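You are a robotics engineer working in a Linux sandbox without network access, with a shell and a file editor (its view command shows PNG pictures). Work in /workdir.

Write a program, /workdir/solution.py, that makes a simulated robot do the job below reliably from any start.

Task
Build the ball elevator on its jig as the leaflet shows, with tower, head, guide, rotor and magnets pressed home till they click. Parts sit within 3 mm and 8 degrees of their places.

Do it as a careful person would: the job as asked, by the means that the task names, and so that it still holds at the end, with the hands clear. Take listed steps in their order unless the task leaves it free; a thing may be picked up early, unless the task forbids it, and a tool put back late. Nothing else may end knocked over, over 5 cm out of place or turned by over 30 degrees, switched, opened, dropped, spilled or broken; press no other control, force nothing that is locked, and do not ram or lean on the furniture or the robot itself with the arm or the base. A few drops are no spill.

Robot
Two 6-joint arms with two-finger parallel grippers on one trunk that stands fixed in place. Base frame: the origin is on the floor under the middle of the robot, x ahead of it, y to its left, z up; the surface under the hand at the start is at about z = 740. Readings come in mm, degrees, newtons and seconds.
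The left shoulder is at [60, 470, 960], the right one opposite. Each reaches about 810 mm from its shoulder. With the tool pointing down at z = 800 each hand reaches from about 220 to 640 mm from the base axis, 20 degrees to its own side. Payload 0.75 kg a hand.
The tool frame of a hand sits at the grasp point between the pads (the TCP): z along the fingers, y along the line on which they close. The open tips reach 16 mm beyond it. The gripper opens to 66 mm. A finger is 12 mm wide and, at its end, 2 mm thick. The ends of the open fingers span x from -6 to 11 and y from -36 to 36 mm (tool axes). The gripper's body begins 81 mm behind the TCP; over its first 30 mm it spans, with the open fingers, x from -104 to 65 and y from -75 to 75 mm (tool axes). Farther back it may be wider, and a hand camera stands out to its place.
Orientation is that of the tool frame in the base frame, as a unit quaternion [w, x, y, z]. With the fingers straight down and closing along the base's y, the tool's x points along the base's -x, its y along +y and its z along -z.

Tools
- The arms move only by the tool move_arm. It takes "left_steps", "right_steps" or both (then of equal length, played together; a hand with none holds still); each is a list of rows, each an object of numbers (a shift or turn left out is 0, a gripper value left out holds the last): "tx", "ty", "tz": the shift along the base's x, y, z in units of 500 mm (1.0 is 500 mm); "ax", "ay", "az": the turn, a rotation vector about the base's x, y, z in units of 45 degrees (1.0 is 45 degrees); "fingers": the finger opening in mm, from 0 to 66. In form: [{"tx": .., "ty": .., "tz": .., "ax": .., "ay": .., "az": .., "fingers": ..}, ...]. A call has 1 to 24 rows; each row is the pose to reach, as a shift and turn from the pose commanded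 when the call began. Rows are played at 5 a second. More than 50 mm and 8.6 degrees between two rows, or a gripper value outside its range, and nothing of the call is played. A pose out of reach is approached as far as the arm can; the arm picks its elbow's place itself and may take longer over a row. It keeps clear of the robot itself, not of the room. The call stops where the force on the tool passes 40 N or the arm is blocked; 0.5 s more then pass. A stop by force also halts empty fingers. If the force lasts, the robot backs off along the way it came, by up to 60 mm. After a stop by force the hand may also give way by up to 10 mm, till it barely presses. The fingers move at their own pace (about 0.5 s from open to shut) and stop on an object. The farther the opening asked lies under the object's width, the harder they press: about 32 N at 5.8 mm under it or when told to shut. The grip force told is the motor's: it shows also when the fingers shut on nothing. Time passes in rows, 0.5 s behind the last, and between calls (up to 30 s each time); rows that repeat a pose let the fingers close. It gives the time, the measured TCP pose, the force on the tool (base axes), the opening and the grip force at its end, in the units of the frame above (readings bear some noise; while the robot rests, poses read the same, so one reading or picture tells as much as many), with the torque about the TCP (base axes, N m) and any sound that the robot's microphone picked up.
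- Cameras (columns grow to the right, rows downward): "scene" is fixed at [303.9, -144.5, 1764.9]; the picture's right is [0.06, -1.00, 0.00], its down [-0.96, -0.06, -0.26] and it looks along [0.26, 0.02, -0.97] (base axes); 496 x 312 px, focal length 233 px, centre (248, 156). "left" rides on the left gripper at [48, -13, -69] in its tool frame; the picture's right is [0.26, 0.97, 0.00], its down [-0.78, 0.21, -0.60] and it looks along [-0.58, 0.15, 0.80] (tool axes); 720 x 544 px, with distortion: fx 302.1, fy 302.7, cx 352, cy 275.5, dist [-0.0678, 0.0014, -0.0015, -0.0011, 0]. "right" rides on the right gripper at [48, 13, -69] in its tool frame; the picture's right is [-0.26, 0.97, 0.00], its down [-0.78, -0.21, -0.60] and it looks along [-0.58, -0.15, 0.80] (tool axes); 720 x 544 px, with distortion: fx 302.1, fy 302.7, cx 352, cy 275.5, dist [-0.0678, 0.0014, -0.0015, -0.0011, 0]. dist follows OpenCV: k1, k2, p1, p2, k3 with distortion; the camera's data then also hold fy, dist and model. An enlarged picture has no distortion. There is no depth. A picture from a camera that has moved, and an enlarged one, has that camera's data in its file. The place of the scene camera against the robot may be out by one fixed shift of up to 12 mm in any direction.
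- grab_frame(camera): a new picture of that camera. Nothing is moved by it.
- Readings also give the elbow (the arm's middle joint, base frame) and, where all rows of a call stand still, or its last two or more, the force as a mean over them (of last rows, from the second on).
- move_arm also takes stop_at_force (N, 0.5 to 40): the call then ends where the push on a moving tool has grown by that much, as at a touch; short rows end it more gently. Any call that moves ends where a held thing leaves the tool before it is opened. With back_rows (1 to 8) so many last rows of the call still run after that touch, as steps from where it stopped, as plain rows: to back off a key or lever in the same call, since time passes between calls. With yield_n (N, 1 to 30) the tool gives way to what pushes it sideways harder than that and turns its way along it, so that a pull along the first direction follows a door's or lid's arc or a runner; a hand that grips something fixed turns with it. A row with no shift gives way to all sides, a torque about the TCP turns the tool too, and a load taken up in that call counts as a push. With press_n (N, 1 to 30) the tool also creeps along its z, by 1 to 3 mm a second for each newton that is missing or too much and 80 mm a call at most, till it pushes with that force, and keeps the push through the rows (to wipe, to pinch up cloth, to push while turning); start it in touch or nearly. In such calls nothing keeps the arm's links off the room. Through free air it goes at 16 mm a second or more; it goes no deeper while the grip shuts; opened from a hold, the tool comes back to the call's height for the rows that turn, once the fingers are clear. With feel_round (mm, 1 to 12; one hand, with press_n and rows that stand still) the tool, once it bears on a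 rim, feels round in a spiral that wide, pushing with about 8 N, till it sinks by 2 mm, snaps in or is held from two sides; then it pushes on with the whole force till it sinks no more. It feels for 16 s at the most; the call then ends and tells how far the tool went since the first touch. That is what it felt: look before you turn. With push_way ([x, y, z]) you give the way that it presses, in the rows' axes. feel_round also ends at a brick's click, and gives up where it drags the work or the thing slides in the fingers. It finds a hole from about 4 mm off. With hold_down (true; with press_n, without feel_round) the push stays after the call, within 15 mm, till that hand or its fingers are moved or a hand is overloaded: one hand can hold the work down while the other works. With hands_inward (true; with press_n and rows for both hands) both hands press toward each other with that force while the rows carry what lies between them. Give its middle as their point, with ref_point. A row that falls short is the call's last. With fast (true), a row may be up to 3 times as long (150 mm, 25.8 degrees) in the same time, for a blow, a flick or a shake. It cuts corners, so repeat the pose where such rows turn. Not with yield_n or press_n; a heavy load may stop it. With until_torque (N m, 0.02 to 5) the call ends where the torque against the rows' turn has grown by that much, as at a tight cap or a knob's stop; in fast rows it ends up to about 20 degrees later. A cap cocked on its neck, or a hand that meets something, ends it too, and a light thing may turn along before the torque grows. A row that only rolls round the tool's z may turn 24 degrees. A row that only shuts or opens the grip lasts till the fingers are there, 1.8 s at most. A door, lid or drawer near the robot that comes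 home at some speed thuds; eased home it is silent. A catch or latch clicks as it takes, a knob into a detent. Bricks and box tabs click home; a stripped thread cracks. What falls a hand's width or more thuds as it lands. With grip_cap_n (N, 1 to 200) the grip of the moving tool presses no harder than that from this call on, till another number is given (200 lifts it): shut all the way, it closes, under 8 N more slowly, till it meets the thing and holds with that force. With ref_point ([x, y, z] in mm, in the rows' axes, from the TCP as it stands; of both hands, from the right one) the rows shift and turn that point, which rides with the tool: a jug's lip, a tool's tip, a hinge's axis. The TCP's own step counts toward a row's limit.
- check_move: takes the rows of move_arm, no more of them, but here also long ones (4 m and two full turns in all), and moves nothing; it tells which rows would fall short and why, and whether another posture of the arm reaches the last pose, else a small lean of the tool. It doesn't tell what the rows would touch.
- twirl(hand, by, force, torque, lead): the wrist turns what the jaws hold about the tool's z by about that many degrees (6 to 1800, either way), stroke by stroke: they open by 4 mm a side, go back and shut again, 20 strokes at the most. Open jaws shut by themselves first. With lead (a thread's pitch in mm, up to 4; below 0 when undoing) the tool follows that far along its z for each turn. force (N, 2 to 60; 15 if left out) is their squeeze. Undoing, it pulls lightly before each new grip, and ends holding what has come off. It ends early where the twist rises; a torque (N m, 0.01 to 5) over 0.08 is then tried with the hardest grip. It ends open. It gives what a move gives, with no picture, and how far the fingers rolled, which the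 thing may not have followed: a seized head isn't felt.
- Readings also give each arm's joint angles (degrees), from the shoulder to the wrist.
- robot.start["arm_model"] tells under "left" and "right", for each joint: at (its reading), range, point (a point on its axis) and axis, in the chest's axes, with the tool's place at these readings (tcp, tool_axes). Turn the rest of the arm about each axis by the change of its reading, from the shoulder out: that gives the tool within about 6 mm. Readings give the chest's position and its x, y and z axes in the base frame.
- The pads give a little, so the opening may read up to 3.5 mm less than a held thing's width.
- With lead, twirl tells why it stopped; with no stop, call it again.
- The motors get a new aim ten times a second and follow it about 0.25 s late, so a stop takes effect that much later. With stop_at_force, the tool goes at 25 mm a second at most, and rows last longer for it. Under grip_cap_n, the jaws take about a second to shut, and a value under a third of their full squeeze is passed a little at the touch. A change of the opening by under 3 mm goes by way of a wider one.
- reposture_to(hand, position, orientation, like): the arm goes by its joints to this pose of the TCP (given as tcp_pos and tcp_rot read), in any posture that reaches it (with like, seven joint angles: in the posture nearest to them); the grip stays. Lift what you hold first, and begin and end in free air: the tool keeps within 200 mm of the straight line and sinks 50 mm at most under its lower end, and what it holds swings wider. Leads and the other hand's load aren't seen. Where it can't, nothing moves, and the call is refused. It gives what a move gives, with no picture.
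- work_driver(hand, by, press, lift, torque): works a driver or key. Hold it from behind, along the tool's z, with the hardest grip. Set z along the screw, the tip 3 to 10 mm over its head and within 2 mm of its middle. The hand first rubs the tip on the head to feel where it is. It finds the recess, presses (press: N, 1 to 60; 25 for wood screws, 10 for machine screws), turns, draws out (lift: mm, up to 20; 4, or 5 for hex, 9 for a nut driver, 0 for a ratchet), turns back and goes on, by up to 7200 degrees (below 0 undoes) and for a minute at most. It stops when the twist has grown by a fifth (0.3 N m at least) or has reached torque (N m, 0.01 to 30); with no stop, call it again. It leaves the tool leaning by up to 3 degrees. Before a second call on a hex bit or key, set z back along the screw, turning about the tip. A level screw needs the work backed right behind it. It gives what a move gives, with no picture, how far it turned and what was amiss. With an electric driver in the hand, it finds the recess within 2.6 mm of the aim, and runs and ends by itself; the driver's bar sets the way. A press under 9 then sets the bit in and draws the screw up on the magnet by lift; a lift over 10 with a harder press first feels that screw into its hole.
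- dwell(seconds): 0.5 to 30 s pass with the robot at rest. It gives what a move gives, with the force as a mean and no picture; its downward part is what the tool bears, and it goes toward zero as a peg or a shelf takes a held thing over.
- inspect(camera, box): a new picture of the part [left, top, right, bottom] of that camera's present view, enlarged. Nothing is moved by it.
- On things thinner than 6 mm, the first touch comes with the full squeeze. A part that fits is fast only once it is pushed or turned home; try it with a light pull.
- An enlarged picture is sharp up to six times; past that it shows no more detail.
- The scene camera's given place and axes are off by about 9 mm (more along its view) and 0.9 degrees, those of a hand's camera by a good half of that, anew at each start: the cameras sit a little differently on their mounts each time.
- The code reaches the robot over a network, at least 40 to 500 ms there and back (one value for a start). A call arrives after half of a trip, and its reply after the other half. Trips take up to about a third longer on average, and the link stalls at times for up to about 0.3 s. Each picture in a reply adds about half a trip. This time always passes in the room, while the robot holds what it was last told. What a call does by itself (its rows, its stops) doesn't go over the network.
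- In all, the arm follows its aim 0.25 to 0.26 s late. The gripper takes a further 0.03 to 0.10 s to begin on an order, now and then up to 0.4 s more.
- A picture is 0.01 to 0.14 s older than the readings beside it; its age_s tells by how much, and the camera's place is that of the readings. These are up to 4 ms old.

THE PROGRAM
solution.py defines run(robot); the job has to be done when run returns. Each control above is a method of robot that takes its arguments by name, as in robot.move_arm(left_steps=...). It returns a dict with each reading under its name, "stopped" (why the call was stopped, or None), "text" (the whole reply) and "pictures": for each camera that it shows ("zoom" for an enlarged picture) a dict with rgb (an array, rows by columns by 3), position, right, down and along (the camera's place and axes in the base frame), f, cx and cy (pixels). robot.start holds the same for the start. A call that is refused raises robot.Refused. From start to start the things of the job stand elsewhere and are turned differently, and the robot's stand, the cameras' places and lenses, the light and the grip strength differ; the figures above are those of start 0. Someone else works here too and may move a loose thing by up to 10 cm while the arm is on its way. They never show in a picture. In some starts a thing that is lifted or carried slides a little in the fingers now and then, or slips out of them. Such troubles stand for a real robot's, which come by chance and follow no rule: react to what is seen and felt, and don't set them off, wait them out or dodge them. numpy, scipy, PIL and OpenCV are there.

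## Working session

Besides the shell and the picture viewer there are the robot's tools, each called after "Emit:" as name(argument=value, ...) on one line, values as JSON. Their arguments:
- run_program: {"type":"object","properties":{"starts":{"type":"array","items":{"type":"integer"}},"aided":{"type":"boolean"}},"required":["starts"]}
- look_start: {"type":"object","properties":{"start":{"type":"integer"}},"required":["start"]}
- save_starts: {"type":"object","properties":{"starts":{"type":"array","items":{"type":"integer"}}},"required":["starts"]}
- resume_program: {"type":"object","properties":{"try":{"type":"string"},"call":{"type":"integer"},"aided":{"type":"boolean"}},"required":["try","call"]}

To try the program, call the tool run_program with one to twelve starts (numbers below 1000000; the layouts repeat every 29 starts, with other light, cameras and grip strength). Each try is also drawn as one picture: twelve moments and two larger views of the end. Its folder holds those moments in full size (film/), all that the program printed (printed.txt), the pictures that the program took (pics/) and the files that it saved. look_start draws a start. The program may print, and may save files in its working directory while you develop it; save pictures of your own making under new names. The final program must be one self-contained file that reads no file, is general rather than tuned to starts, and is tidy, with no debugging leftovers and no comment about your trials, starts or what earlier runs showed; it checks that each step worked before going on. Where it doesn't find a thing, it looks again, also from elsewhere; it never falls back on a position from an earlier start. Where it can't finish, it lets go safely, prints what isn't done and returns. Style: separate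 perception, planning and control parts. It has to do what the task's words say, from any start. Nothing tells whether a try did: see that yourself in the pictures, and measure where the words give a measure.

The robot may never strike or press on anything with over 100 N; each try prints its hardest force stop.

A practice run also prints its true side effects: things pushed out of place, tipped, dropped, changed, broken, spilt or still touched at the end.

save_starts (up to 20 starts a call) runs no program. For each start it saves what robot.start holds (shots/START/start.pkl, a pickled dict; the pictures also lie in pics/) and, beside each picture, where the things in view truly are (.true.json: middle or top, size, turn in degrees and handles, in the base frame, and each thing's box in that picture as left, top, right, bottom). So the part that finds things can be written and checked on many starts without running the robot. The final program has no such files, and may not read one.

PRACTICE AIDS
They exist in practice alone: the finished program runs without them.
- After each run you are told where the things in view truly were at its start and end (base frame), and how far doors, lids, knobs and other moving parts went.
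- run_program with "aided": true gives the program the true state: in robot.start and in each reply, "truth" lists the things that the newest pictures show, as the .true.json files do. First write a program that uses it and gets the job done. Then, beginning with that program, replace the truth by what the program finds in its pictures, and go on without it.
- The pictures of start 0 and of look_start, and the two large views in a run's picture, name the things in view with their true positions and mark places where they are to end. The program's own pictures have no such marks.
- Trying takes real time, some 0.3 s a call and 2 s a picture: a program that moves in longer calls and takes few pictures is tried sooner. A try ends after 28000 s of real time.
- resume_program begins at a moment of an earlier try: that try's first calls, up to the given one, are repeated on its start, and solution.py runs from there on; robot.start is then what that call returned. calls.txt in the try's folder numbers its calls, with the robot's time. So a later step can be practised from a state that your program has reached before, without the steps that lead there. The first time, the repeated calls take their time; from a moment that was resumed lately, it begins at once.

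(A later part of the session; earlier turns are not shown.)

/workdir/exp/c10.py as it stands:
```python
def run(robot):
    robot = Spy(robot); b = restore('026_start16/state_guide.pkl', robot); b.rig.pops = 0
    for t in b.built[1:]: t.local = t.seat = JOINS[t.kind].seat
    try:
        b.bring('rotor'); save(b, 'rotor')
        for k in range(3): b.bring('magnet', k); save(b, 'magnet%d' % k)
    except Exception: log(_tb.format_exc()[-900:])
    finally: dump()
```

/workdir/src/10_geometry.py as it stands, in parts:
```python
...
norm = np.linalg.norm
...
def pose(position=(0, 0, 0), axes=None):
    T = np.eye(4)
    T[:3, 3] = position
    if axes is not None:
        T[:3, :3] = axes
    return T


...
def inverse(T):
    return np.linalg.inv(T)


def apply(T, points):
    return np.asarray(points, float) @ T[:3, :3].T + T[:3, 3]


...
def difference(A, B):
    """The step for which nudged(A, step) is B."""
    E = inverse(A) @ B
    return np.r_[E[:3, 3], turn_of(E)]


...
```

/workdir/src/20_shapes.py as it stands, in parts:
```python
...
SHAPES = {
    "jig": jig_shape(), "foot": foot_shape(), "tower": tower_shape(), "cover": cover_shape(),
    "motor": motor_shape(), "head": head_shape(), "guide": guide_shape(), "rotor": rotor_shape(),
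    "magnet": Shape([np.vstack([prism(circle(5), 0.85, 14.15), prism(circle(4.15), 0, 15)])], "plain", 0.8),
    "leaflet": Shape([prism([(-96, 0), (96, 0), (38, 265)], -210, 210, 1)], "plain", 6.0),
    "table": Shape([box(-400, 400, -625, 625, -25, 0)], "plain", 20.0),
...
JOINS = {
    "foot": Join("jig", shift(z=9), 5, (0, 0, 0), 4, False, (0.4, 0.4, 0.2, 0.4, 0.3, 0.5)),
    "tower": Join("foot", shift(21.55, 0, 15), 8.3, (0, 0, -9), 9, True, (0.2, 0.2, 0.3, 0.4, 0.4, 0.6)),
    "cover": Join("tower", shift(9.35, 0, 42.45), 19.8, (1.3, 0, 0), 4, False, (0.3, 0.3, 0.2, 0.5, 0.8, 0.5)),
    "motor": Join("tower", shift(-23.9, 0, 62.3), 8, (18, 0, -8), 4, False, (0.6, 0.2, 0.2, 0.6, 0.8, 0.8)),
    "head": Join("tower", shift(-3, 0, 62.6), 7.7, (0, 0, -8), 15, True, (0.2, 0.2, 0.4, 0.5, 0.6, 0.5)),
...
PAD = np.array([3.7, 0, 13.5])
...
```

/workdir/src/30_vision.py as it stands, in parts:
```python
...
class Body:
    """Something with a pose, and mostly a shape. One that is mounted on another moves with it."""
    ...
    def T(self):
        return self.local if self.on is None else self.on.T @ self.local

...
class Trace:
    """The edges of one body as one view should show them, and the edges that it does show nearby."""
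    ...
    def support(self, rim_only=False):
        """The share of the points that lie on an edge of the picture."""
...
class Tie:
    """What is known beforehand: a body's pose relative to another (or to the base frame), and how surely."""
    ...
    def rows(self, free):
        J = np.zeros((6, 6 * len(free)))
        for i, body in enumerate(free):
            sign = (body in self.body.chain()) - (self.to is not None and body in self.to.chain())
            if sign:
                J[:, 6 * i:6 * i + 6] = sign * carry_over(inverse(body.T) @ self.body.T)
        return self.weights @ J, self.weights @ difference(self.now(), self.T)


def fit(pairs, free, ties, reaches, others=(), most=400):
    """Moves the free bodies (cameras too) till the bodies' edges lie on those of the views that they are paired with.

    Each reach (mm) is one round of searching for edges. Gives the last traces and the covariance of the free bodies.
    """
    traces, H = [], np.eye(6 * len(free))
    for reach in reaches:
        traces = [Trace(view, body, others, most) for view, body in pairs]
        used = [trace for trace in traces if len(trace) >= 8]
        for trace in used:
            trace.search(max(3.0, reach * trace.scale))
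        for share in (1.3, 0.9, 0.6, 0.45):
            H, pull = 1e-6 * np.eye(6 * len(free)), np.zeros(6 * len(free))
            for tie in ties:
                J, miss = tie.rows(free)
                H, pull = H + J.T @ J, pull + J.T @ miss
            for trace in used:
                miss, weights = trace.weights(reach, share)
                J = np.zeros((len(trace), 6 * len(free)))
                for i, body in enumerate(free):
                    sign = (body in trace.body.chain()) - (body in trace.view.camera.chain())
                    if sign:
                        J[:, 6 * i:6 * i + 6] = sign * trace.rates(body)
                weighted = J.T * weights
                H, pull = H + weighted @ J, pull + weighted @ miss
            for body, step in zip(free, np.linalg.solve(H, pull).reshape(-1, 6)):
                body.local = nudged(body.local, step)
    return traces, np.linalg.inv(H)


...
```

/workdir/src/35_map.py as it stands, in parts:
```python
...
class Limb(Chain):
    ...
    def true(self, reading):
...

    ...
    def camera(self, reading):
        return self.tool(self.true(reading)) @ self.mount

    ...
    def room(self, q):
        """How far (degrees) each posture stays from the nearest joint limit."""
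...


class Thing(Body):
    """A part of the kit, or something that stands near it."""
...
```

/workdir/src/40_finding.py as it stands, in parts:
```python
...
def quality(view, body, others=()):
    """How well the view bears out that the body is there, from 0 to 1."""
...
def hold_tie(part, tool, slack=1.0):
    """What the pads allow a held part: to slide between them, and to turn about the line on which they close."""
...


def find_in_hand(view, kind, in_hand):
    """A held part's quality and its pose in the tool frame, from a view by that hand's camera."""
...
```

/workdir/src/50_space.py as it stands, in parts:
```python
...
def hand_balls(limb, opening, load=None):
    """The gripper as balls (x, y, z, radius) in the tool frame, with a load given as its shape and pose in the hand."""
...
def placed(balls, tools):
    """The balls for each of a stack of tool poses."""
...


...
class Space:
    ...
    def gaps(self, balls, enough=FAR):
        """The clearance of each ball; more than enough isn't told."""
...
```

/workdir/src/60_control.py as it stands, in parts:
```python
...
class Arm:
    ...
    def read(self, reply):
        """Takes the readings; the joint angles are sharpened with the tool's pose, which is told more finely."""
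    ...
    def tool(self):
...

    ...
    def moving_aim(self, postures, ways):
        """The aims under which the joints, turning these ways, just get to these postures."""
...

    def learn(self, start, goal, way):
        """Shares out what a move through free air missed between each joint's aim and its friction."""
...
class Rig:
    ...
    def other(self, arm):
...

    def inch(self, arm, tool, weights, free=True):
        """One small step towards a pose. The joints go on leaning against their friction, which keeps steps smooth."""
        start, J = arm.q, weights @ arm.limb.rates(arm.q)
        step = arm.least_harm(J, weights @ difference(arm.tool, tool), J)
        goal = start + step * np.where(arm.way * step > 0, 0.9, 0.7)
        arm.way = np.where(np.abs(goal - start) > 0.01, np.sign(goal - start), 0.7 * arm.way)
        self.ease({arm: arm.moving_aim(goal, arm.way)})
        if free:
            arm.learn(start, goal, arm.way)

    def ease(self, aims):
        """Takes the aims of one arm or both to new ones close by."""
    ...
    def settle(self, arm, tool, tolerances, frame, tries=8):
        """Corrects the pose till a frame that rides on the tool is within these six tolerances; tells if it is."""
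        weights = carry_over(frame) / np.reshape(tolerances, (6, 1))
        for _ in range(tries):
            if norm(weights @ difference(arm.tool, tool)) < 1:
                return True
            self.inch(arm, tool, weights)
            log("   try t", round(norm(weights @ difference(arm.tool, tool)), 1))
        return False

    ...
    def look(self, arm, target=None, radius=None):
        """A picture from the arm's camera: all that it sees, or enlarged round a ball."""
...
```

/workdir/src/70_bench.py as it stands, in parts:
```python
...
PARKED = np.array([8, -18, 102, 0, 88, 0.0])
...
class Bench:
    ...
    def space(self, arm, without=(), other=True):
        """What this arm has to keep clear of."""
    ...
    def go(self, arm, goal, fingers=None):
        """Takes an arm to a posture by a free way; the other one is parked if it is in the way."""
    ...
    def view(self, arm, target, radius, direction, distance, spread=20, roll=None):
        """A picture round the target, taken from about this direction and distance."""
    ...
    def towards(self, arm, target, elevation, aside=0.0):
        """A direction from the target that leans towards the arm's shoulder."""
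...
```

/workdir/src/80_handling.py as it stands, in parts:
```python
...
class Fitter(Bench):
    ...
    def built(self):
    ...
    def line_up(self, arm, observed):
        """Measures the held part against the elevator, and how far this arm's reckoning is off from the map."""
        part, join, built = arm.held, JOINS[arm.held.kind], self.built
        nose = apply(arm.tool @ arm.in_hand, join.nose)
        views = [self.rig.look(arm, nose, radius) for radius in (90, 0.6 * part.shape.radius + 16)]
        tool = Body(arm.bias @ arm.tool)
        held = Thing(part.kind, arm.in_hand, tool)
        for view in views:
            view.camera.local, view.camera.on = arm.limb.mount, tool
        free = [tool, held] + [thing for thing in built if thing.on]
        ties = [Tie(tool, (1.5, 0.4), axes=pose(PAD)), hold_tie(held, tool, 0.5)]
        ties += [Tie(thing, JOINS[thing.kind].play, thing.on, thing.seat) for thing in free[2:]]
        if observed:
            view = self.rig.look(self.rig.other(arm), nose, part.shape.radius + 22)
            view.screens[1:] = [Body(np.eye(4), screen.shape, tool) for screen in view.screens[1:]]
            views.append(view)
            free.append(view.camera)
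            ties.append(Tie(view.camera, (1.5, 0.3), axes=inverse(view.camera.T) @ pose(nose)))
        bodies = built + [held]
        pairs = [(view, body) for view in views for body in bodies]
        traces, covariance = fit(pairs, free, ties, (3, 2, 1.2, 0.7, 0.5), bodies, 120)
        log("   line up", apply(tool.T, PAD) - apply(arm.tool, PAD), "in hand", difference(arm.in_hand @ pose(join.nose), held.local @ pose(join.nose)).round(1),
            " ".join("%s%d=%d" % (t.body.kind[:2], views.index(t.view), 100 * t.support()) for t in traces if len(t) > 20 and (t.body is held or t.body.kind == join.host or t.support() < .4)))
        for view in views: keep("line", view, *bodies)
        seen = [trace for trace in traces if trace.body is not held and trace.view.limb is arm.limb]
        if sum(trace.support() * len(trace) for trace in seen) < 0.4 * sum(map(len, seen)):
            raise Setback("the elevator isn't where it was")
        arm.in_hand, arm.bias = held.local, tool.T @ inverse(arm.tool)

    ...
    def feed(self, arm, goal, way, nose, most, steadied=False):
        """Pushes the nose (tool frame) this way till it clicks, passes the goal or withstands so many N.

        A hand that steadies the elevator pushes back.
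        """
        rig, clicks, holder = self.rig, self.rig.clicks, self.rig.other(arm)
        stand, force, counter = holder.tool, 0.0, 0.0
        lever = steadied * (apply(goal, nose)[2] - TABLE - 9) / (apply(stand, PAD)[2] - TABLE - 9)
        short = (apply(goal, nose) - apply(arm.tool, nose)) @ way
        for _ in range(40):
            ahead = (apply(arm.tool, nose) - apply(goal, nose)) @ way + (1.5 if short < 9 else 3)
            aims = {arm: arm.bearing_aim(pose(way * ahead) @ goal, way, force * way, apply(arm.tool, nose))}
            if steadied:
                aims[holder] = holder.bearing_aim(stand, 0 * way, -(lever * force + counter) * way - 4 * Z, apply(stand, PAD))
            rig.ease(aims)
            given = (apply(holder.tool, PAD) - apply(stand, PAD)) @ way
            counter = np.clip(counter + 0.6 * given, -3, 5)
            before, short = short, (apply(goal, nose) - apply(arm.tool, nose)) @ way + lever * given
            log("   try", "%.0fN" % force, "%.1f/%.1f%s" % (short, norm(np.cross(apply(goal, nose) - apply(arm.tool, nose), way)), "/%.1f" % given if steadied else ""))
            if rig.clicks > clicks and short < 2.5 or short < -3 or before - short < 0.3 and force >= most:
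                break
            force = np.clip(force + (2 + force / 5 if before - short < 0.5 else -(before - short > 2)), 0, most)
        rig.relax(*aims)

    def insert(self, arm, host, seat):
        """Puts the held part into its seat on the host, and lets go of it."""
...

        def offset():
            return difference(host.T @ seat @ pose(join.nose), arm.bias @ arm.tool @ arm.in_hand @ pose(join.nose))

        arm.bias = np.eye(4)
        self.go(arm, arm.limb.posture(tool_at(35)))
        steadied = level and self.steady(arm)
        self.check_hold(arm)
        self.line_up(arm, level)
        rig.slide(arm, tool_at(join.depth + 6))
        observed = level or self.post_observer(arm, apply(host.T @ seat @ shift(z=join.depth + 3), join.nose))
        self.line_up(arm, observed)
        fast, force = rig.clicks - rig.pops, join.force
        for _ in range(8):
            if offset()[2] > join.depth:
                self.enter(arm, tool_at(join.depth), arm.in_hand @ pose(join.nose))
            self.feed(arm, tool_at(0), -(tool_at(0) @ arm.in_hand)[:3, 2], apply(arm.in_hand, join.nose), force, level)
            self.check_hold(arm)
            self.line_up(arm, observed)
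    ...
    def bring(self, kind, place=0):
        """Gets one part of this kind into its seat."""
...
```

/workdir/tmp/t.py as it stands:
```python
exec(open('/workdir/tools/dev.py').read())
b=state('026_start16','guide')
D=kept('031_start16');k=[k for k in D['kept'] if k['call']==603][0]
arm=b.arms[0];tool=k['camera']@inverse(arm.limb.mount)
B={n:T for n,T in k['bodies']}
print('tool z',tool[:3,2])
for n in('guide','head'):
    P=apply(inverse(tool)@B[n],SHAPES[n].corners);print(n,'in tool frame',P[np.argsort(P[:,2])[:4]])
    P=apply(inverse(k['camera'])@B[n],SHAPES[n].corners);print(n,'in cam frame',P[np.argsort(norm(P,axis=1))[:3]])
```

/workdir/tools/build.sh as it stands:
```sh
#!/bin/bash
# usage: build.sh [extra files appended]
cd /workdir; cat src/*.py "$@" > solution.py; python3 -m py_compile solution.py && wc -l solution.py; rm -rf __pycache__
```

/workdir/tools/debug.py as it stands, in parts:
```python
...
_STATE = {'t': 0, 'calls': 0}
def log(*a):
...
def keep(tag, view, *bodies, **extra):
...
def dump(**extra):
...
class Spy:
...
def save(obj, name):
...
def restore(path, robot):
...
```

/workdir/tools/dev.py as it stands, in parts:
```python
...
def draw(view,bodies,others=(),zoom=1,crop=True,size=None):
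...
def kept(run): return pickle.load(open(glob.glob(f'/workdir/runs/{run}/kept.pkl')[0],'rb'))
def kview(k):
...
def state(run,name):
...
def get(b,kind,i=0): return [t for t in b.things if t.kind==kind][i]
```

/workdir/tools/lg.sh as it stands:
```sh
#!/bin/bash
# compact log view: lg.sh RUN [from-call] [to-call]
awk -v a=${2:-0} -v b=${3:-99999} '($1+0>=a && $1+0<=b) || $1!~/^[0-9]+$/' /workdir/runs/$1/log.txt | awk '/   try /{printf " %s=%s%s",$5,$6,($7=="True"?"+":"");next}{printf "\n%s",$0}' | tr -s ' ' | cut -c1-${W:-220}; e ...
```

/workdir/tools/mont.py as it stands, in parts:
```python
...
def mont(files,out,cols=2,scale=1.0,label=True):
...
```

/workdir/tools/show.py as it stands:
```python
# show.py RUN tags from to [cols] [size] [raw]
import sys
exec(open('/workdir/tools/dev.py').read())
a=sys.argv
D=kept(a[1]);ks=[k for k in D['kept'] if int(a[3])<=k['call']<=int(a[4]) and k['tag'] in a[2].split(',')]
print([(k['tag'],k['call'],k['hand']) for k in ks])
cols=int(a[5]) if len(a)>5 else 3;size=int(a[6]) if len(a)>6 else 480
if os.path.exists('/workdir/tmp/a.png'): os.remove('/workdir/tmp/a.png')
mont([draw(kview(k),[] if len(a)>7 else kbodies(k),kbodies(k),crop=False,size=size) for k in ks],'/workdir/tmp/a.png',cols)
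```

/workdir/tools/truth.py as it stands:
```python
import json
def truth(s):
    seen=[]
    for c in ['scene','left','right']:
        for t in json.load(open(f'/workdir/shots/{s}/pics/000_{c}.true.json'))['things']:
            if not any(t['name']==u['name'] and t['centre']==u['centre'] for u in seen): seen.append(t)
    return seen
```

View /workdir/runs/031_start16/film.png

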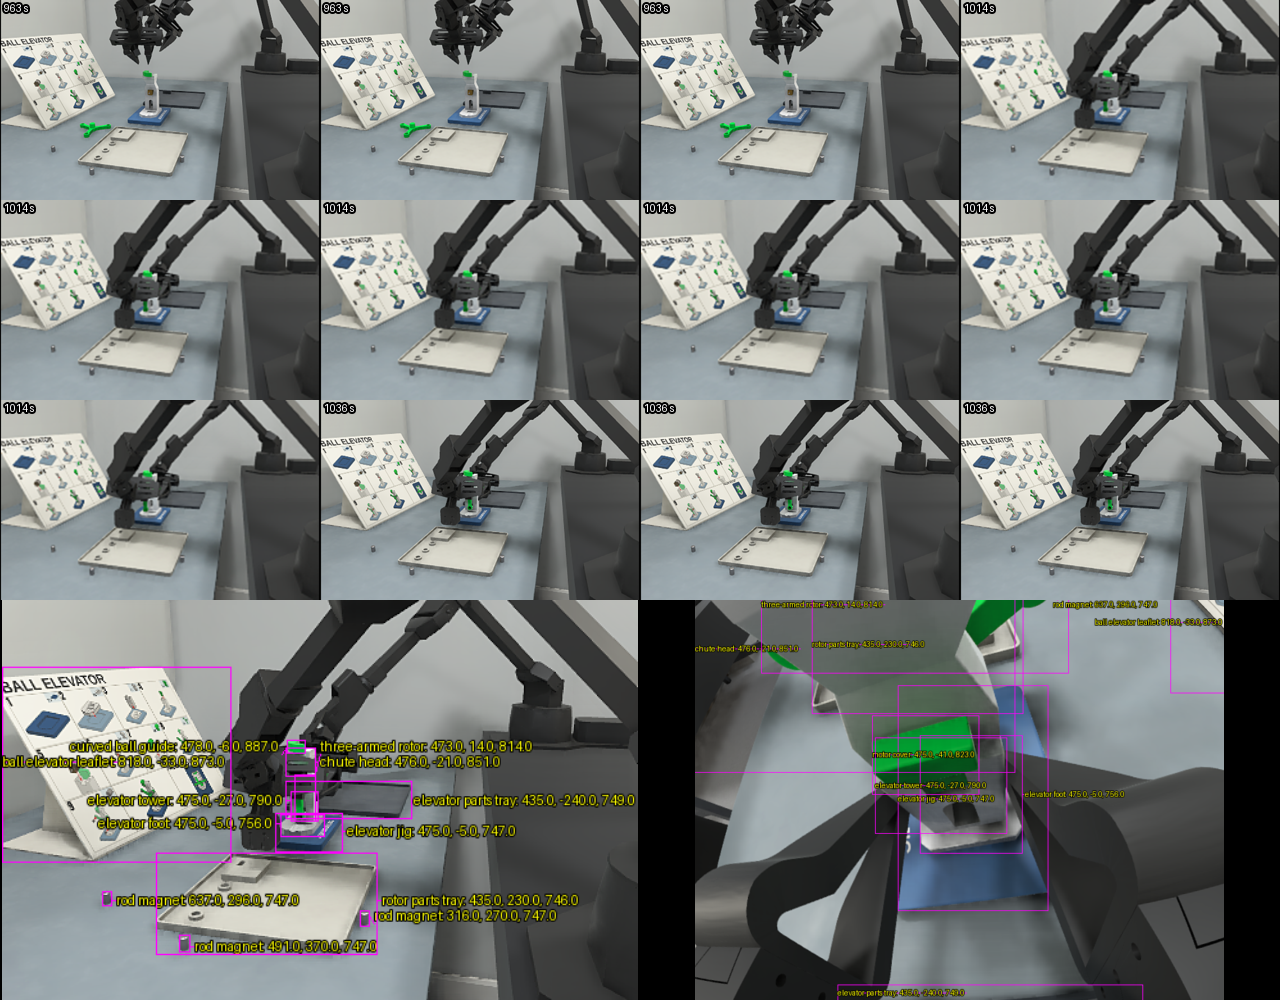

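```bash
cd /workdir && export OMP_NUM_THREADS=1; cat >> tmp/t.py <<'E'
balls=placed(hand_balls(arm.limb,15),tool[None])[0];g=b.space(arm,[get(b,'rotor')],other=False).gaps(balls);i=np.argsort(g)[:3];print(g[i],hand_balls(arm.limb,15)[i], balls[i]);i=(balls[:,2]-balls[:,3]).argmin();print(balls[i],g[i])
print(k['reading'], arm.limb.room(arm.limb.true(k['reading'])))
im=Image.open('/workdir/runs/031_start16/film/11_1036s.png');print(im.size);w,h=im.size;im.crop((w*.25,h*.15,w*.7,h*.8)).resize((900,810),Image.LANCZOS).save('/workdir/tmp/a.png')
E
python3 tmp/t.py | tail -9
```

```text
 [ -7.85 -68.4   63.75]]
[21.47 21.83 21.88] [[ 8.66 -7.5  15.26  0.  ]
 [ 8.66  7.5  15.26  0.  ]
 [ 8.66 -9.19 15.26  0.  ]] [[486.69  31.51 825.96   0.  ]
 [471.69  31.08 825.99   0.  ]
 [488.38  31.55 825.96   0.  ]]
[482.53 194.19 802.29  22.  ] 27.28877
[31.6  46.19 85.34 84.36 47.36 56.02] 23.483117229618493
(640, 400)
```

View /workdir/tmp/a.png

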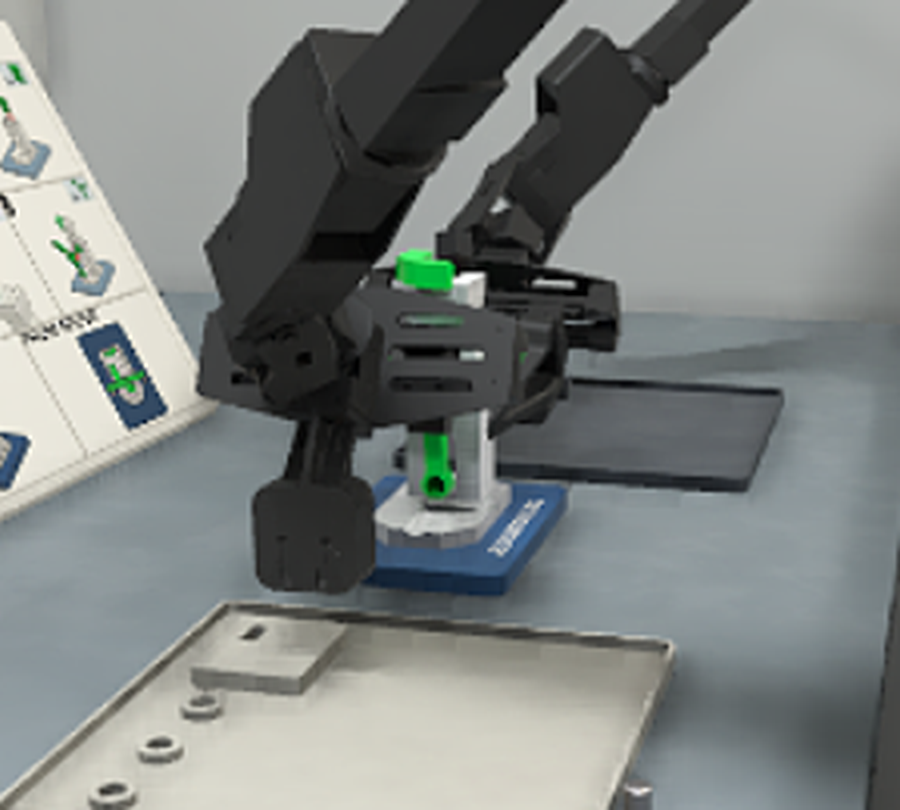

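```bash
cd /workdir && export OMP_NUM_THREADS=1; cat > tmp/e.py <<'E'
import sys;sys.path.insert(0,'/workdir/tools');from ed import ed
ed('80','-(before - short > 2))','-1.0 * (before - short > 2))')
ed('60','''        self.ease({arm: arm.moving_aim(goal, arm.way)})
        if free:
            arm.learn(start, goal, arm.way)
''','''        self.ease({arm: arm.moving_aim(goal, arm.way)})
        log("   inch", difference(arm.tool, tool), "want", goal - start, "got", arm.q - start, "F", arm.force) if _STATE.get("inch") else 0
        if free:
            arm.learn(start, goal, arm.way)
''')
ed('exp/c10.py',"b.rig.pops = 0","b.rig.pops = 0; _STATE['inch'] = 1")
E
python3 tmp/e.py; tools/build.sh tools/debug.py exp/c10.py
```

```text
2463 solution.py
```

Emit:
resume_program(try="026_start16", call=567)

```text
start 16: the program ran to its end; ended at 1057 s after 66 calls; force stops 0; side effects: none; picture: runs/032_start16/film.png
truly, at the start (base frame, mm): elevator jig middle [475.0, -5.0, 747.0], turned -90.0 degrees; elevator foot middle [621.0, -74.0, 747.0], turned 179.0 degrees; motor cover middle [389.0, -16.0, 745.0], turned -9.0 degrees; gear motor middle [487.0, -237.0, 752.0], turned -30.0 degrees; elevator tower middle [351.0, -404.0, 776.0], turned -88.0 degrees; chute head middle [405.0, -212.0, 776.0], turned -125.0 degrees; curved ball guide middle [393.0, 217.0, 753.0], turned 136.0 degrees; three-armed rotor middle [619.0, 142.0, 751.0], turned 158.0 degrees; rod magnet middle [316.0, 270.0, 747.0], turned -12.0 degrees; rod magnet middle [637.0, 296.0, 747.0], turned -39.0 degrees; rod magnet middle [491.0, 370.0, 747.0], turned 87.0 degrees; elevator parts tray middle [435.0, -240.0, 749.0], turned -90.0 degrees; rotor parts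 tray middle [435.0, 230.0, 746.0], turned -90.0 degrees
truly, at the end (base frame, mm): elevator jig middle [475.0, -5.0, 747.0], turned -90.0 degrees; elevator foot middle [475.0, -5.0, 756.0], turned -90.0 degrees; motor cover middle [475.0, -41.0, 823.0], turned -89.0 degrees; gear motor middle [475.0, -13.0, 826.0], turned 90.0 degrees; elevator tower middle [475.0, -26.0, 790.0], turned -89.0 degrees; chute head middle [477.0, -20.0, 851.0], turned -90.0 degrees; curved ball guide middle [480.0, -4.0, 886.0], turned -89.0 degrees; three-armed rotor middle [475.0, 11.0, 813.0], turned 41.0 degrees; rod magnet middle [316.0, 270.0, 747.0], turned -12.0 degrees; rod magnet middle [637.0, 296.0, 747.0], turned -39.0 degrees; rod magnet middle [491.0, 370.0, 747.0], turned 87.0 degrees; elevator parts tray middle [435.0, -240.0, 749.0], turned -90.0 degrees; rotor parts tray middle [435.0, 230.0, 746.0], turned -90.0 degrees; ball elevator leaflet middle [818.0, -33.0, 873.0], turned -95.0 degrees
```

```bash
cd /workdir && export OMP_NUM_THREADS=1; W=300 tools/lg.sh 032_start16 596; python3 tools/show.py 032_start16 line,done,hold 610 640 3 520
```

```text
 598 1014 2 line up [ 0.4 -0.04 -0.52] in hand [ 0. -0. 0.1 0.1 0.1 0. ] mo0=51 ro0=94 mo1=58 ro1=93
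 602 1018 3 line up [ 0.54 -0.06 -0.59] in hand [ 0.2 -0.3 0.3 0.5 -1.6 -1.3] mo0=60 ro0=86 mo1=68 ro1=75
 603 1021 3 inch [ 1.69 -1.58 0.92 -2.65 0.61 0.08] want [ 0.29 0. -1.35 -3.06 -0.25 3.62] got [ 0.34 0.04 -1.04 -2.48 -0.47 3.12] F [-2.2 2.5 -1. ] t=4.00
 604 1022 3 inch [ 0.63 -1.24 0.92 -2.73 0.49 -0.11] want [ 0.06 0. 0. 0.39 0. -0.22] got [ 0.03 -0.03 -0.07 0.13 -0.02 -0.2 ] F [-2. 1.5 -1. ] t=2.90
 605 1023 3 inch [-0.42 -0.93 0.94 -2.75 0.22 0.04] want [0.04 0. 0. 0.13 0. 0.12] got [-0.01 0.02 -0.07 0.29 0.11 -0. ] F [-2.7 1.3 -0.1] t=3.40
 606 1024 3 inch [-0.72 -0.85 1.01 -2.77 0.19 0.31] want [ 0. 0. 0. -0.23 0. 0.22] got [ 0. -0.02 -0.02 0. 0. 0.3 ] F [-1.9 0.9 -0.9] t=3.90
 607 1025 3 inch [ 1.29 -2.1 0.81 -2.39 0.89 0.02] want [ 0. 0. 0. -0.41 0. 0.09] got [ 0.03 0.01 -0.07 -1.1 0.02 0.5 ] F [-2.9 1.9 0.1] t=4.20
 608 1026 3 inch [-0.45 -1.14 0.86 -2.65 0.4 0.37] want [0. 0. 0. 0.37 0. 0. ] got [-0. -0. -0.02 0.71 -0.01 -0.1 ] F [-0.9 0.2 -1. ] t=3.10
 609 1028 3 inch [-0.58 -1.17 0.85 -2.63 0.44 0.38] want [ 0. 0. 0. -0.18 0. 0. ] got [ 0.01 -0.01 -0.03 -0.09 -0.01 0.1 ] F [-2.4 1. -0.4] t=3.20
 610 1029 3 inch [-0.91 -1.04 0.87 -2.63 0.42 0.32] want [ 0. 0. 0. -0.24 0. 0. ] got [ 0. 0. -0.05 -0.02 0.02 -0. ] F [-1.4 1.4 -0.6] t=3.60
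 611 1030 3 inch [-1.04 -1.26 0.85 -2.55 0.38 0.32] want [ 0. 0. 0. -0.35 0. 0.18] got [-0. 0.01 -0.01 0. 0.09 -0. ] F [-0.7 0.1 -0.3] t=3.60
 612 1031 3 inch [ 0.26 -0.92 0.88 -2.65 0.82 0.07] want [ 0. 0. 0. -0.36 -0.1 0.09] got [ 0.01 -0.02 -0.01 -0.49 -0.29 0.1 ] F [ 1.3 -0.4 -0.9] t=3.00 e=[-0.6,-0.3,-0.8] e=[0.0,-0.6,-1.6] 0N=5.3/2.4/0.5 0N=4.0/2.0/0.4 0N=3.5/1.9/0.4 2N=0.5/2.1/-0.0 >>=SNAP 1N=-0.9/2.2/-0.3
 621 1041 3 hold rotor 0.92 14.40 [-0.1 -0.44 0.45 -1.93 -0.09 -0.47]
 624 1041 4 line up [ 0.08 0.4 -0.67] in hand [ 0.1 -0.4 0.3 -0.1 -0.2 -0.1] mo0=56 ro0=92 mo1=66 ro1=88 ro2=65
 624 1041 4 FED rotor [-0.05 0.11 -0.28 -0.73 -0.14 1.4 ] 1 0
 630 1050 4 SAVED rotor
 630 1050 4 route magnet 3.88 0.75 3.13 best [0.68 inf] [3.13 inf]
 630 1050 4 PICK magnet left [-0.17 0. -0.98] [0. 1. 0.] 10
 633 1057 4 glance magnet 0.82 [-0.87 0.36 2.19] 8.85
 633 1057 4 ecent call last):
 File "solution.py", line 2461, in run
 for k in range(3): b.bring('magnet', k); save(b, 'magnet%d' % k)
 ~~~~~~~^^^^^^^^^^^^^
 File "solution.py", line 2411, in bring
 self.pick(arm, part, twist, route.holds.tools[index], route.holds.widths[index])
 ~~~~~~~~~^^^^^^^^^^^^^^^^^^^^^^^^^^^^^^^^^^^^^^^^^^^^^^^^^^^^^^^^^^^^^^^^^^^^^^^
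 File "solution.py", line 2200, in pick
 rig, in_hand = self.rig, self.seize(arm, part, twist, grasp, width)
 ~~~~~~~~~~^^^^^^^^^^^^^^^^^^^^^^^^^^^^^^^^
 File "solution.py", line 2186, in seize
 rig.slide(arm, T @ grasp @ shift(z=-back), free=back > 0)
 ~~~~~~~~~^^^^^^^^^^^^^^^^^^^^^^^^^^^^^^^^^^^^^^^^^^^^^^^^
 File "solution.py", line 1889, in slide
 raise Setback("the %s arm can't go straight there" % arm.hand)
<run_path>.Setback: the left arm can't go straight there

[('hold', 621, 'left'), ('line', 624, 'left'), ('line', 624, 'left'), ('line', 624, 'right'), ('done', 629, 'left'), ('done', 630, 'right')]
```

View /workdir/tmp/a.png

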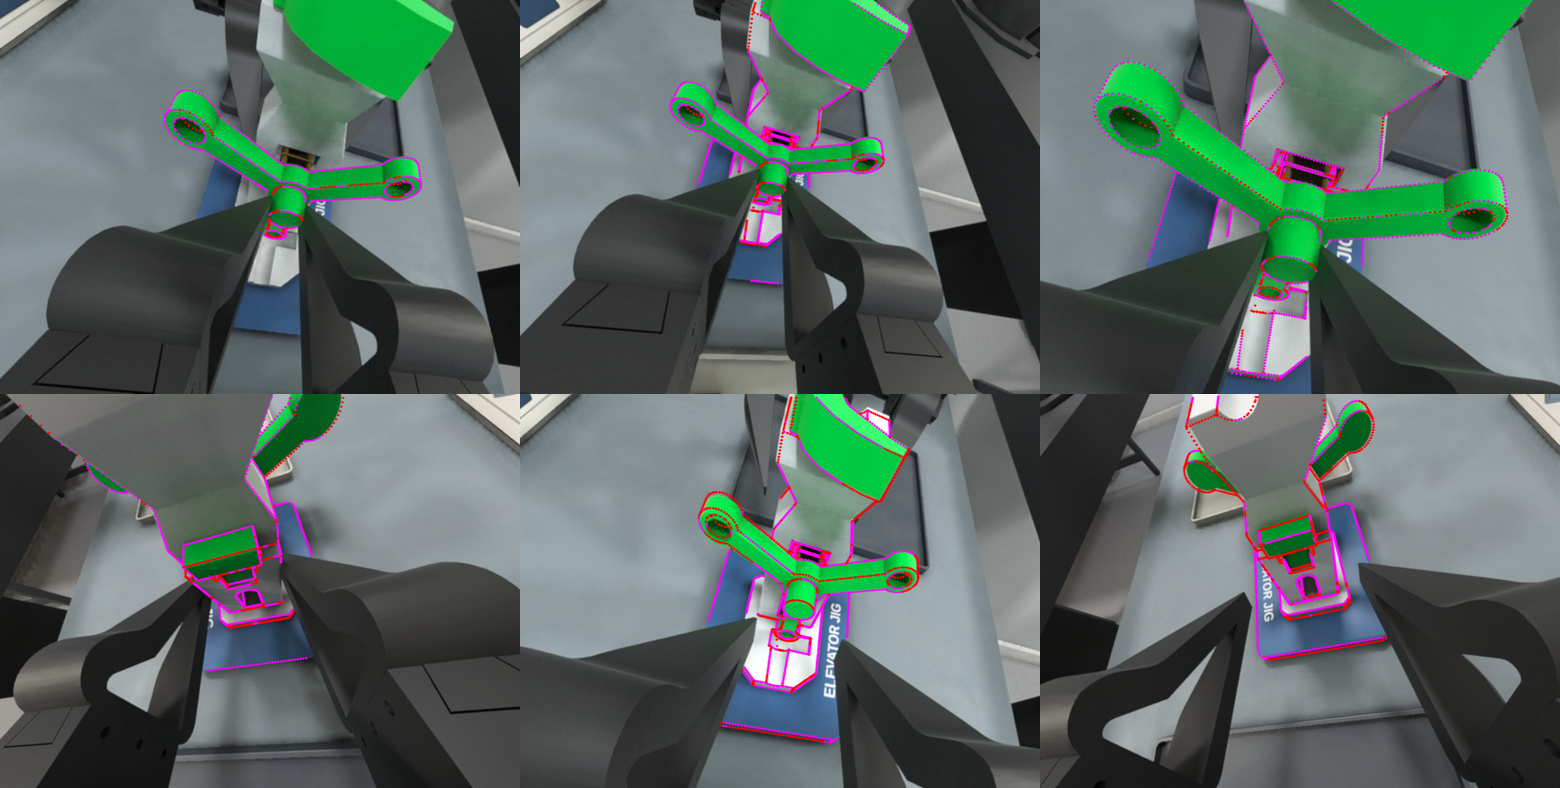

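```bash
cd /workdir && export OMP_NUM_THREADS=1; cat > tmp/t.py <<'E'
exec(open('/workdir/tools/dev.py').read())
b=state('026_start16','guide');arm=b.arms[0]
D=kept('032_start16');ih0=None
for k in D['kept']:
    if k['hand']=='left' and k['tag'] in('line','hold') and k['call']>590:
        v=kview(k);v.limb=arm.limb;tool=Body(k['camera']@inverse(arm.limb.mount));T=dict(k['bodies'])['rotor']
        if ih0 is None: ih0=inverse(tool.T)@T
        p=Thing('rotor',ih0,tool);fit([(v,p)],[p],[Tie(p,(3,6))],(3,2,1.5,1,.6,.6))
        s,ih=find_in_hand(v,'rotor',ih0)
        print(k['call'],k['tag'],round(quality(v,p),2),difference(pose(PAD),p.local@inverse(ih0)@pose(PAD)),round(s,2),difference(pose(PAD),ih@inverse(ih0)@pose(PAD)))
E
python3 tmp/t.py
```

```text
595 hold 0.93 [-0.01 -0.05  0.03 -0.14  0.   -0.03] 0.93 [ 0.    0.01  0.01  0.01  0.02 -0.  ]
598 line 0.92 [-0.02 -0.06  0.08 -0.13 -0.01 -0.01] 0.92 [-0.01 -0.    0.07  0.01  0.05  0.02]
598 line 0.93 [ 0.05 -0.05 -0.1  -0.2  -0.17 -0.05] 0.93 [ 0.06 -0.01 -0.14 -0.09 -0.17 -0.02]
602 line 0.91 [-0.03 -0.07  0.05 -0.2  -0.09 -0.06] 0.91 [-0.03 -0.02  0.03 -0.06 -0.04 -0.04]
602 line 0.93 [ 0.06 -0.08 -0.11 -0.26 -0.23 -0.09] 0.93 [ 0.06 -0.04 -0.14 -0.15 -0.22 -0.06]
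621 hold 0.92 [ 0.   -0.11 -0.02 -0.19  0.11 -0.2 ] 0.92 [ 0.   -0.07 -0.04 -0.08  0.14 -0.18]
624 line 0.91 [-0.   -0.13  0.1  -0.2   0.23 -0.2 ] 0.91 [-0.   -0.08  0.07 -0.07  0.28 -0.17]
624 line 0.93 [ 0.06 -0.07 -0.13 -0.1   0.03 -0.18] 0.93 [ 0.07 -0.05 -0.14 -0.05  0.03 -0.16]
```

```bash
cd /workdir && export OMP_NUM_THREADS=1; cat > tmp/t.py <<'E'
exec(open('/workdir/tools/dev.py').read())
b=state('026_start16','guide');arm=b.arms[0]
for t in b.built[1:]: t.local = t.seat = JOINS[t.kind].seat
D=kept('032_start16');K0=[k for k in D['kept'] if k['call']==598];K=[k for k in D['kept'] if k['call']==602]
ih=inverse(K0[0]['camera']@inverse(arm.limb.mount))@dict(K0[0]['bodies'])['rotor']
views=[kview(k) for k in K];tool=Body(arm.limb.tool(arm.limb.true(K[0]['reading'])));held=Thing('rotor',ih,tool);built=b.built
for v in views[:2]: v.camera.local,v.camera.on=arm.limb.mount,tool
v=views[2];v.camera.local=b.arms[1].limb.camera(K[2]['reading'])
free=[tool,held]+[t for t in built if t.on]
ties=[Tie(tool,(1.5,.4),axes=pose(PAD)),hold_tie(held,tool,.5)]+[Tie(t,JOINS[t.kind].play,t.on,t.seat) for t in free[2:]]
free.append(v.camera);ties.append(Tie(v.camera,(1.5,.3),axes=inverse(v.camera.T)@pose(held.T[:3,3])))
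bodies=built+[held];pairs=[(v,bd) for v in views for bd in bodies];ims=[draw(views[2],[held],bodies,crop=False,size=600)]
for r in(3,2,1.2,.7,.5):
    tr,_=fit(pairs,free,ties,(r,),bodies,120)
    print(r,difference(ih,held.local),[(views.index(t.view),len(t),round(t.scale,1),round(t.support(),2)) for t in tr if t.body is held])
ims.append(draw(views[2],[held],bodies,crop=False,size=600));mont(ims,'/workdir/tmp/a.png',2)
E
python3 tmp/t.py
```

```text
3 [ 0.16 -0.38  0.41  0.48 -1.04 -0.92] [(0, 176, np.float64(2.6), 0.92), (1, 176, np.float64(4.9), 0.76), (2, 9, np.float64(2.5), 0.74)]
2 [ 0.14 -0.3   0.34  0.53 -1.13 -1.01] [(0, 178, np.float64(2.6), 0.92), (1, 178, np.float64(5.0), 0.79), (2, 13, np.float64(2.5), 0.46)]
1.2 [ 0.16 -0.29  0.32  0.55 -1.34 -1.17] [(0, 178, np.float64(2.6), 0.89), (1, 178, np.float64(5.0), 0.77), (2, 13, np.float64(2.5), 0.39)]
0.7 [ 0.19 -0.3   0.34  0.56 -1.49 -1.26] [(0, 173, np.float64(2.6), 0.87), (1, 173, np.float64(5.0), 0.76), (2, 13, np.float64(2.5), 0.37)]
0.5 [ 0.22 -0.31  0.32  0.49 -1.57 -1.3 ] [(0, 173, np.float64(2.6), 0.86), (1, 173, np.float64(5.0), 0.75), (2, 14, np.float64(2.5), 0.34)]
```

```bash
cd /workdir && export OMP_NUM_THREADS=1; sed 's/for v in views for bd in bodies\]/for v in views for bd in bodies if not (v is views[2] and bd is held)]/; s/mont(ims.*//' tmp/t.py > tmp/t2.py; python3 tmp/t2.py
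```

```text
3 [-0.03  0.04  0.06  0.09 -0.02 -0.  ] [(0, 176, np.float64(2.6), 0.94), (1, 176, np.float64(4.9), 0.89)]
2 [-0.    0.04  0.03  0.02  0.04  0.06] [(0, 174, np.float64(2.6), 0.94), (1, 174, np.float64(4.9), 0.93)]
1.2 [ 0.    0.03  0.02 -0.    0.05  0.07] [(0, 172, np.float64(2.6), 0.94), (1, 172, np.float64(4.9), 0.93)]
0.7 [0.   0.03 0.01 0.01 0.05 0.07] [(0, 171, np.float64(2.6), 0.95), (1, 171, np.float64(4.9), 0.93)]
0.5 [0.   0.03 0.01 0.02 0.06 0.07] [(0, 170, np.float64(2.6), 0.95), (1, 170, np.float64(4.9), 0.93)]
```

View /workdir/tmp/a.png

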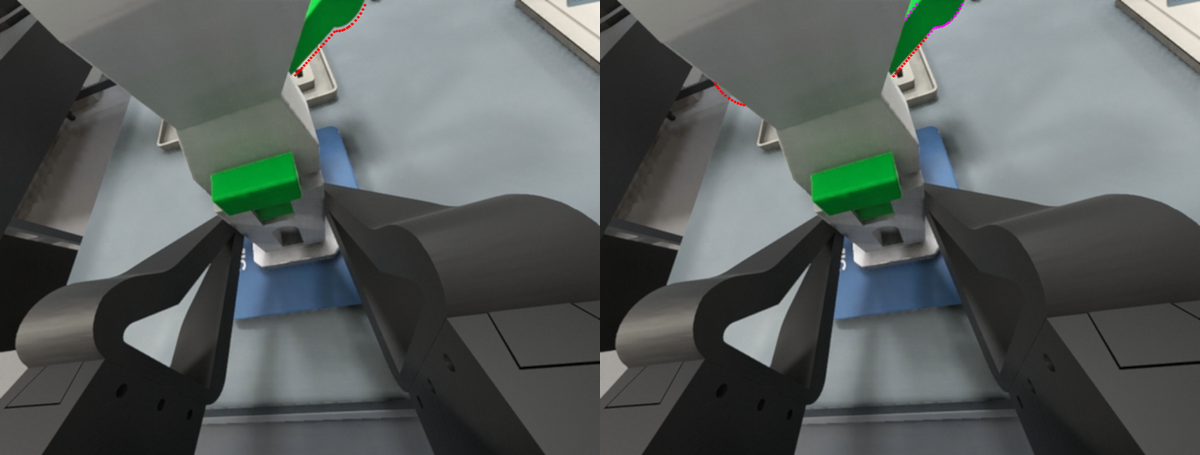

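```bash
cd /workdir && export OMP_NUM_THREADS=1; cat exp/c8.py tmp/seats.py
```

```text
def run(robot):
    robot = Spy(robot); b = restore('026_start16/state_guide.pkl', robot)
    try:
        rig = b.rig; T = {t.kind: t for t in b.things}
        c = apply(T['tower'].T, (0, 0, 62))
        for arm in b.arms:
            b.go(rig.other(arm), PARKED)
            for el, aside in ((15, 0), (20, 50), (20, -50), (45, 20), (30, -85), (30, 85), (65, -20)):
                try:
                    v = b.view(arm, c, 95, b.towards(arm, c, el, aside), 200); keep('asm', v, *b.built)
                    keep('asm', rig.look(arm, c, 35), *b.built)
                except Setback as s: log(s)
        b.go(b.arms[1], PARKED)
        arm, part = b.arms[0], T['guide']
        H = grasps('guide'); cost, _ = hold_costs(arm.limb, 'guide', H, part.T, Z, b.space(arm, [part], other=False))
        g = H.tools[cost.argmin()]
        rig.grip(arm, 30); b.go(arm, arm.limb.posture(part.T @ g @ shift(z=-45)))
        P = b.glance(arm, part, part.T); rig.slide(arm, P @ g @ shift(z=-14)); P = b.glance(arm, part, P); rig.slide(arm, P @ g)
        rig.settle(arm, P @ g, (1, .5, 1, 1.5, 1.5, 1.5), pose(PAD), 6); rig.relax(arm)
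        obs = b.arms[1]
        keep('pull', b.view(obs, c, 95, b.towards(obs, c, 20, 0), 220), *b.built)
        rig.grip(arm, 0); keep('pull', rig.look(obs, c, 95), *b.built)
        t0 = arm.tool
        for h in (1.5, 3, 4):
            rig.bear(arm, shift(z=h) @ t0, Z, Z * 1.5, t0[:3, 3]); log('lift', arm.tool[:3, 3] - t0[:3, 3], arm.force)
            keep('pull', rig.look(obs, c, 95), *b.built); log([(t['name'][-6:], t['centre'][2]) for t in robot.truth if np.hypot(t['centre'][0]-475, t['centre'][1]+20) < 50])
    except Exception: log(_tb.format_exc()[-900:])
    finally: dump()
import sys
exec(open('/workdir/tools/dev.py').read())
D=kept(sys.argv[1]);ks=[k for k in D['kept'] if k['tag']=='asm']
B=kbodies(ks[0]);T={b.kind:b for b in B};views=[kview(k) for k in ks]
for a,b in zip(views[::2],views[1::2]): b.camera=a.camera
cams=[v.camera for v in views[::2]];parts=[b for b in B if b.kind!='jig']
ties=[Tie(c,(1.5,.4)) for c in cams]
pairs=[(v,b) for v in views for b in B]
for v in views[::2]:
    fit([(v,b) for b in B],[v.camera],[t for t in ties if t.body is v.camera],(3,2,1.2),B,120);v.forget()
ties+=[Tie(p,(2,4)) for p in parts]
tr,cov=fit(pairs,cams+parts,ties,(1.5,1.2,.8,.6,.4,.4),B,200)
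for p in parts:
    j=JOINS[p.kind];print(p.kind,difference(T[j.host].T@j.seat,p.T),'in jig',difference(T['jig'].T,p.T),'sup %.2f'%np.mean([t.support() for t in tr if t.body is p and len(t)>20]))
os.path.exists('tmp/a.png') and os.remove('tmp/a.png')
mont([draw(views[i],B,B,crop=False,size=540) for i in eval(sys.argv[2])],'tmp/a.png',3)
```

```bash
cd /workdir && export OMP_NUM_THREADS=1; cat > tmp/e.py <<'E'
import sys;sys.path.insert(0,'/workdir/tools');from ed import ed
ed('60','''    def inch(self, arm, tool, weights, free=True):''','''    def inch(self, arm, tool, weights, caution):''',
'weights @ difference(arm.tool, tool), J)','weights @ difference(arm.tool, tool), caution * J)',
'''else 0
        if free:
            arm.learn(start, goal, arm.way)
''','''else 0
        arm.learn(start, goal, arm.way)
''',
'''        for _ in range(tries):
            if norm(''','''        for count in range(tries):
            if norm(''',
'self.inch(arm, tool, weights)','self.inch(arm, tool, weights, min(1, 0.3 + 0.35 * count))')
ed('30','''            for tie in ties:
''','''            for i, body in enumerate(free):
                H[6 * i + 5, 6 * i + 5] += 1e6 * (body.shape is SHAPES["magnet"])
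            for tie in ties:
''')
ed('80','''        self.line_up(arm, level)
''','''        self.line_up(arm, False)
''','observed = level or self','observed = not level and self',
'''        pairs = [(view, body) for view in views for body in bodies]
''','''        pairs = [(view, body) for view in views for body in bodies]
        if observed and len(sight := Trace(views[-1], held, bodies)) < 0.3 * sight.whole:
            pairs.pop()
''')
E
python3 tmp/e.py; cat > exp/c10.py <<'E'
def asm(b):
    rig = b.rig; c = apply([t for t in b.built if t.kind == 'motor'][0].T, (-5, 0, 0))
    for arm in b.arms:
        b.go(rig.other(arm), PARKED)
        for el, aside in ((15, 0), (20, 50), (20, -50), (45, 20), (30, -85), (30, 85)):
            try:
                v = b.view(arm, c, 95, b.towards(arm, c, el, aside), 200); keep('asm', v, *b.built)
                keep('asm', rig.look(arm, c, 58), *b.built)
            except Setback as s: log(s)
def run(robot):
    robot = Spy(robot); b = restore('026_start16/state_guide.pkl', robot); b.rig.pops = 0; _STATE['inch'] = 1
    for t in b.built[1:]: t.local = t.seat = JOINS[t.kind].seat
    try:
        b.bring('rotor'); save(b, 'rotor')
        for k in range(3): b.bring('magnet', k); save(b, 'magnet%d' % k)
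    except Exception: log(_tb.format_exc()[-900:])
    try: asm(b)
    except Exception: log(_tb.format_exc()[-900:])
    finally: dump()
E
tools/build.sh tools/debug.py exp/c10.py
```

```text
2477 solution.py
```

Emit:
resume_program(try="026_start16", call=567)

```text
start 16: the program ran to its end; ended at 1168 s after 114 calls; force stops 0; side effects: none; picture: runs/033_start16/film.png
truly, at the start (base frame, mm): elevator jig middle [475.0, -5.0, 747.0], turned -90.0 degrees; elevator foot middle [621.0, -74.0, 747.0], turned 179.0 degrees; motor cover middle [389.0, -16.0, 745.0], turned -9.0 degrees; gear motor middle [487.0, -237.0, 752.0], turned -30.0 degrees; elevator tower middle [351.0, -404.0, 776.0], turned -88.0 degrees; chute head middle [405.0, -212.0, 776.0], turned -125.0 degrees; curved ball guide middle [393.0, 217.0, 753.0], turned 136.0 degrees; three-armed rotor middle [619.0, 142.0, 751.0], turned 158.0 degrees; rod magnet middle [316.0, 270.0, 747.0], turned -12.0 degrees; rod magnet middle [637.0, 296.0, 747.0], turned -39.0 degrees; rod magnet middle [491.0, 370.0, 747.0], turned 87.0 degrees; elevator parts tray middle [435.0, -240.0, 749.0], turned -90.0 degrees; rotor parts tray middle [435.0, 230.0, 746.0], turned -90.0 degrees
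truly, at the end (base frame, mm): elevator jig middle [475.0, -5.0, 747.0], turned -90.0 degrees; elevator foot middle [475.0, -5.0, 756.0], turned -90.0 degrees; motor cover middle [475.0, -41.0, 823.0], turned -89.0 degrees; gear motor middle [475.0, -14.0, 826.0], turned 90.0 degrees; elevator tower middle [475.0, -27.0, 790.0], turned -89.0 degrees; chute head middle [477.0, -20.0, 851.0], turned -90.0 degrees; curved ball guide middle [480.0, -4.0, 886.0], turned -90.0 degrees; three-armed rotor middle [475.0, 9.0, 813.0], turned 79.0 degrees; rod magnet middle [316.0, 270.0, 747.0], turned -12.0 degrees; rod magnet middle [637.0, 296.0, 747.0], turned -39.0 degrees; rod magnet middle [491.0, 370.0, 747.0], turned 87.0 degrees; elevator parts tray middle [435.0, -240.0, 749.0], turned -90.0 degrees; ball elevator leaflet middle [818.0, -33.0, 873.0], turned -95.0 degrees; rotor parts tray middle [435.0, 230.0, 746.0], turned -90.0 degrees
```

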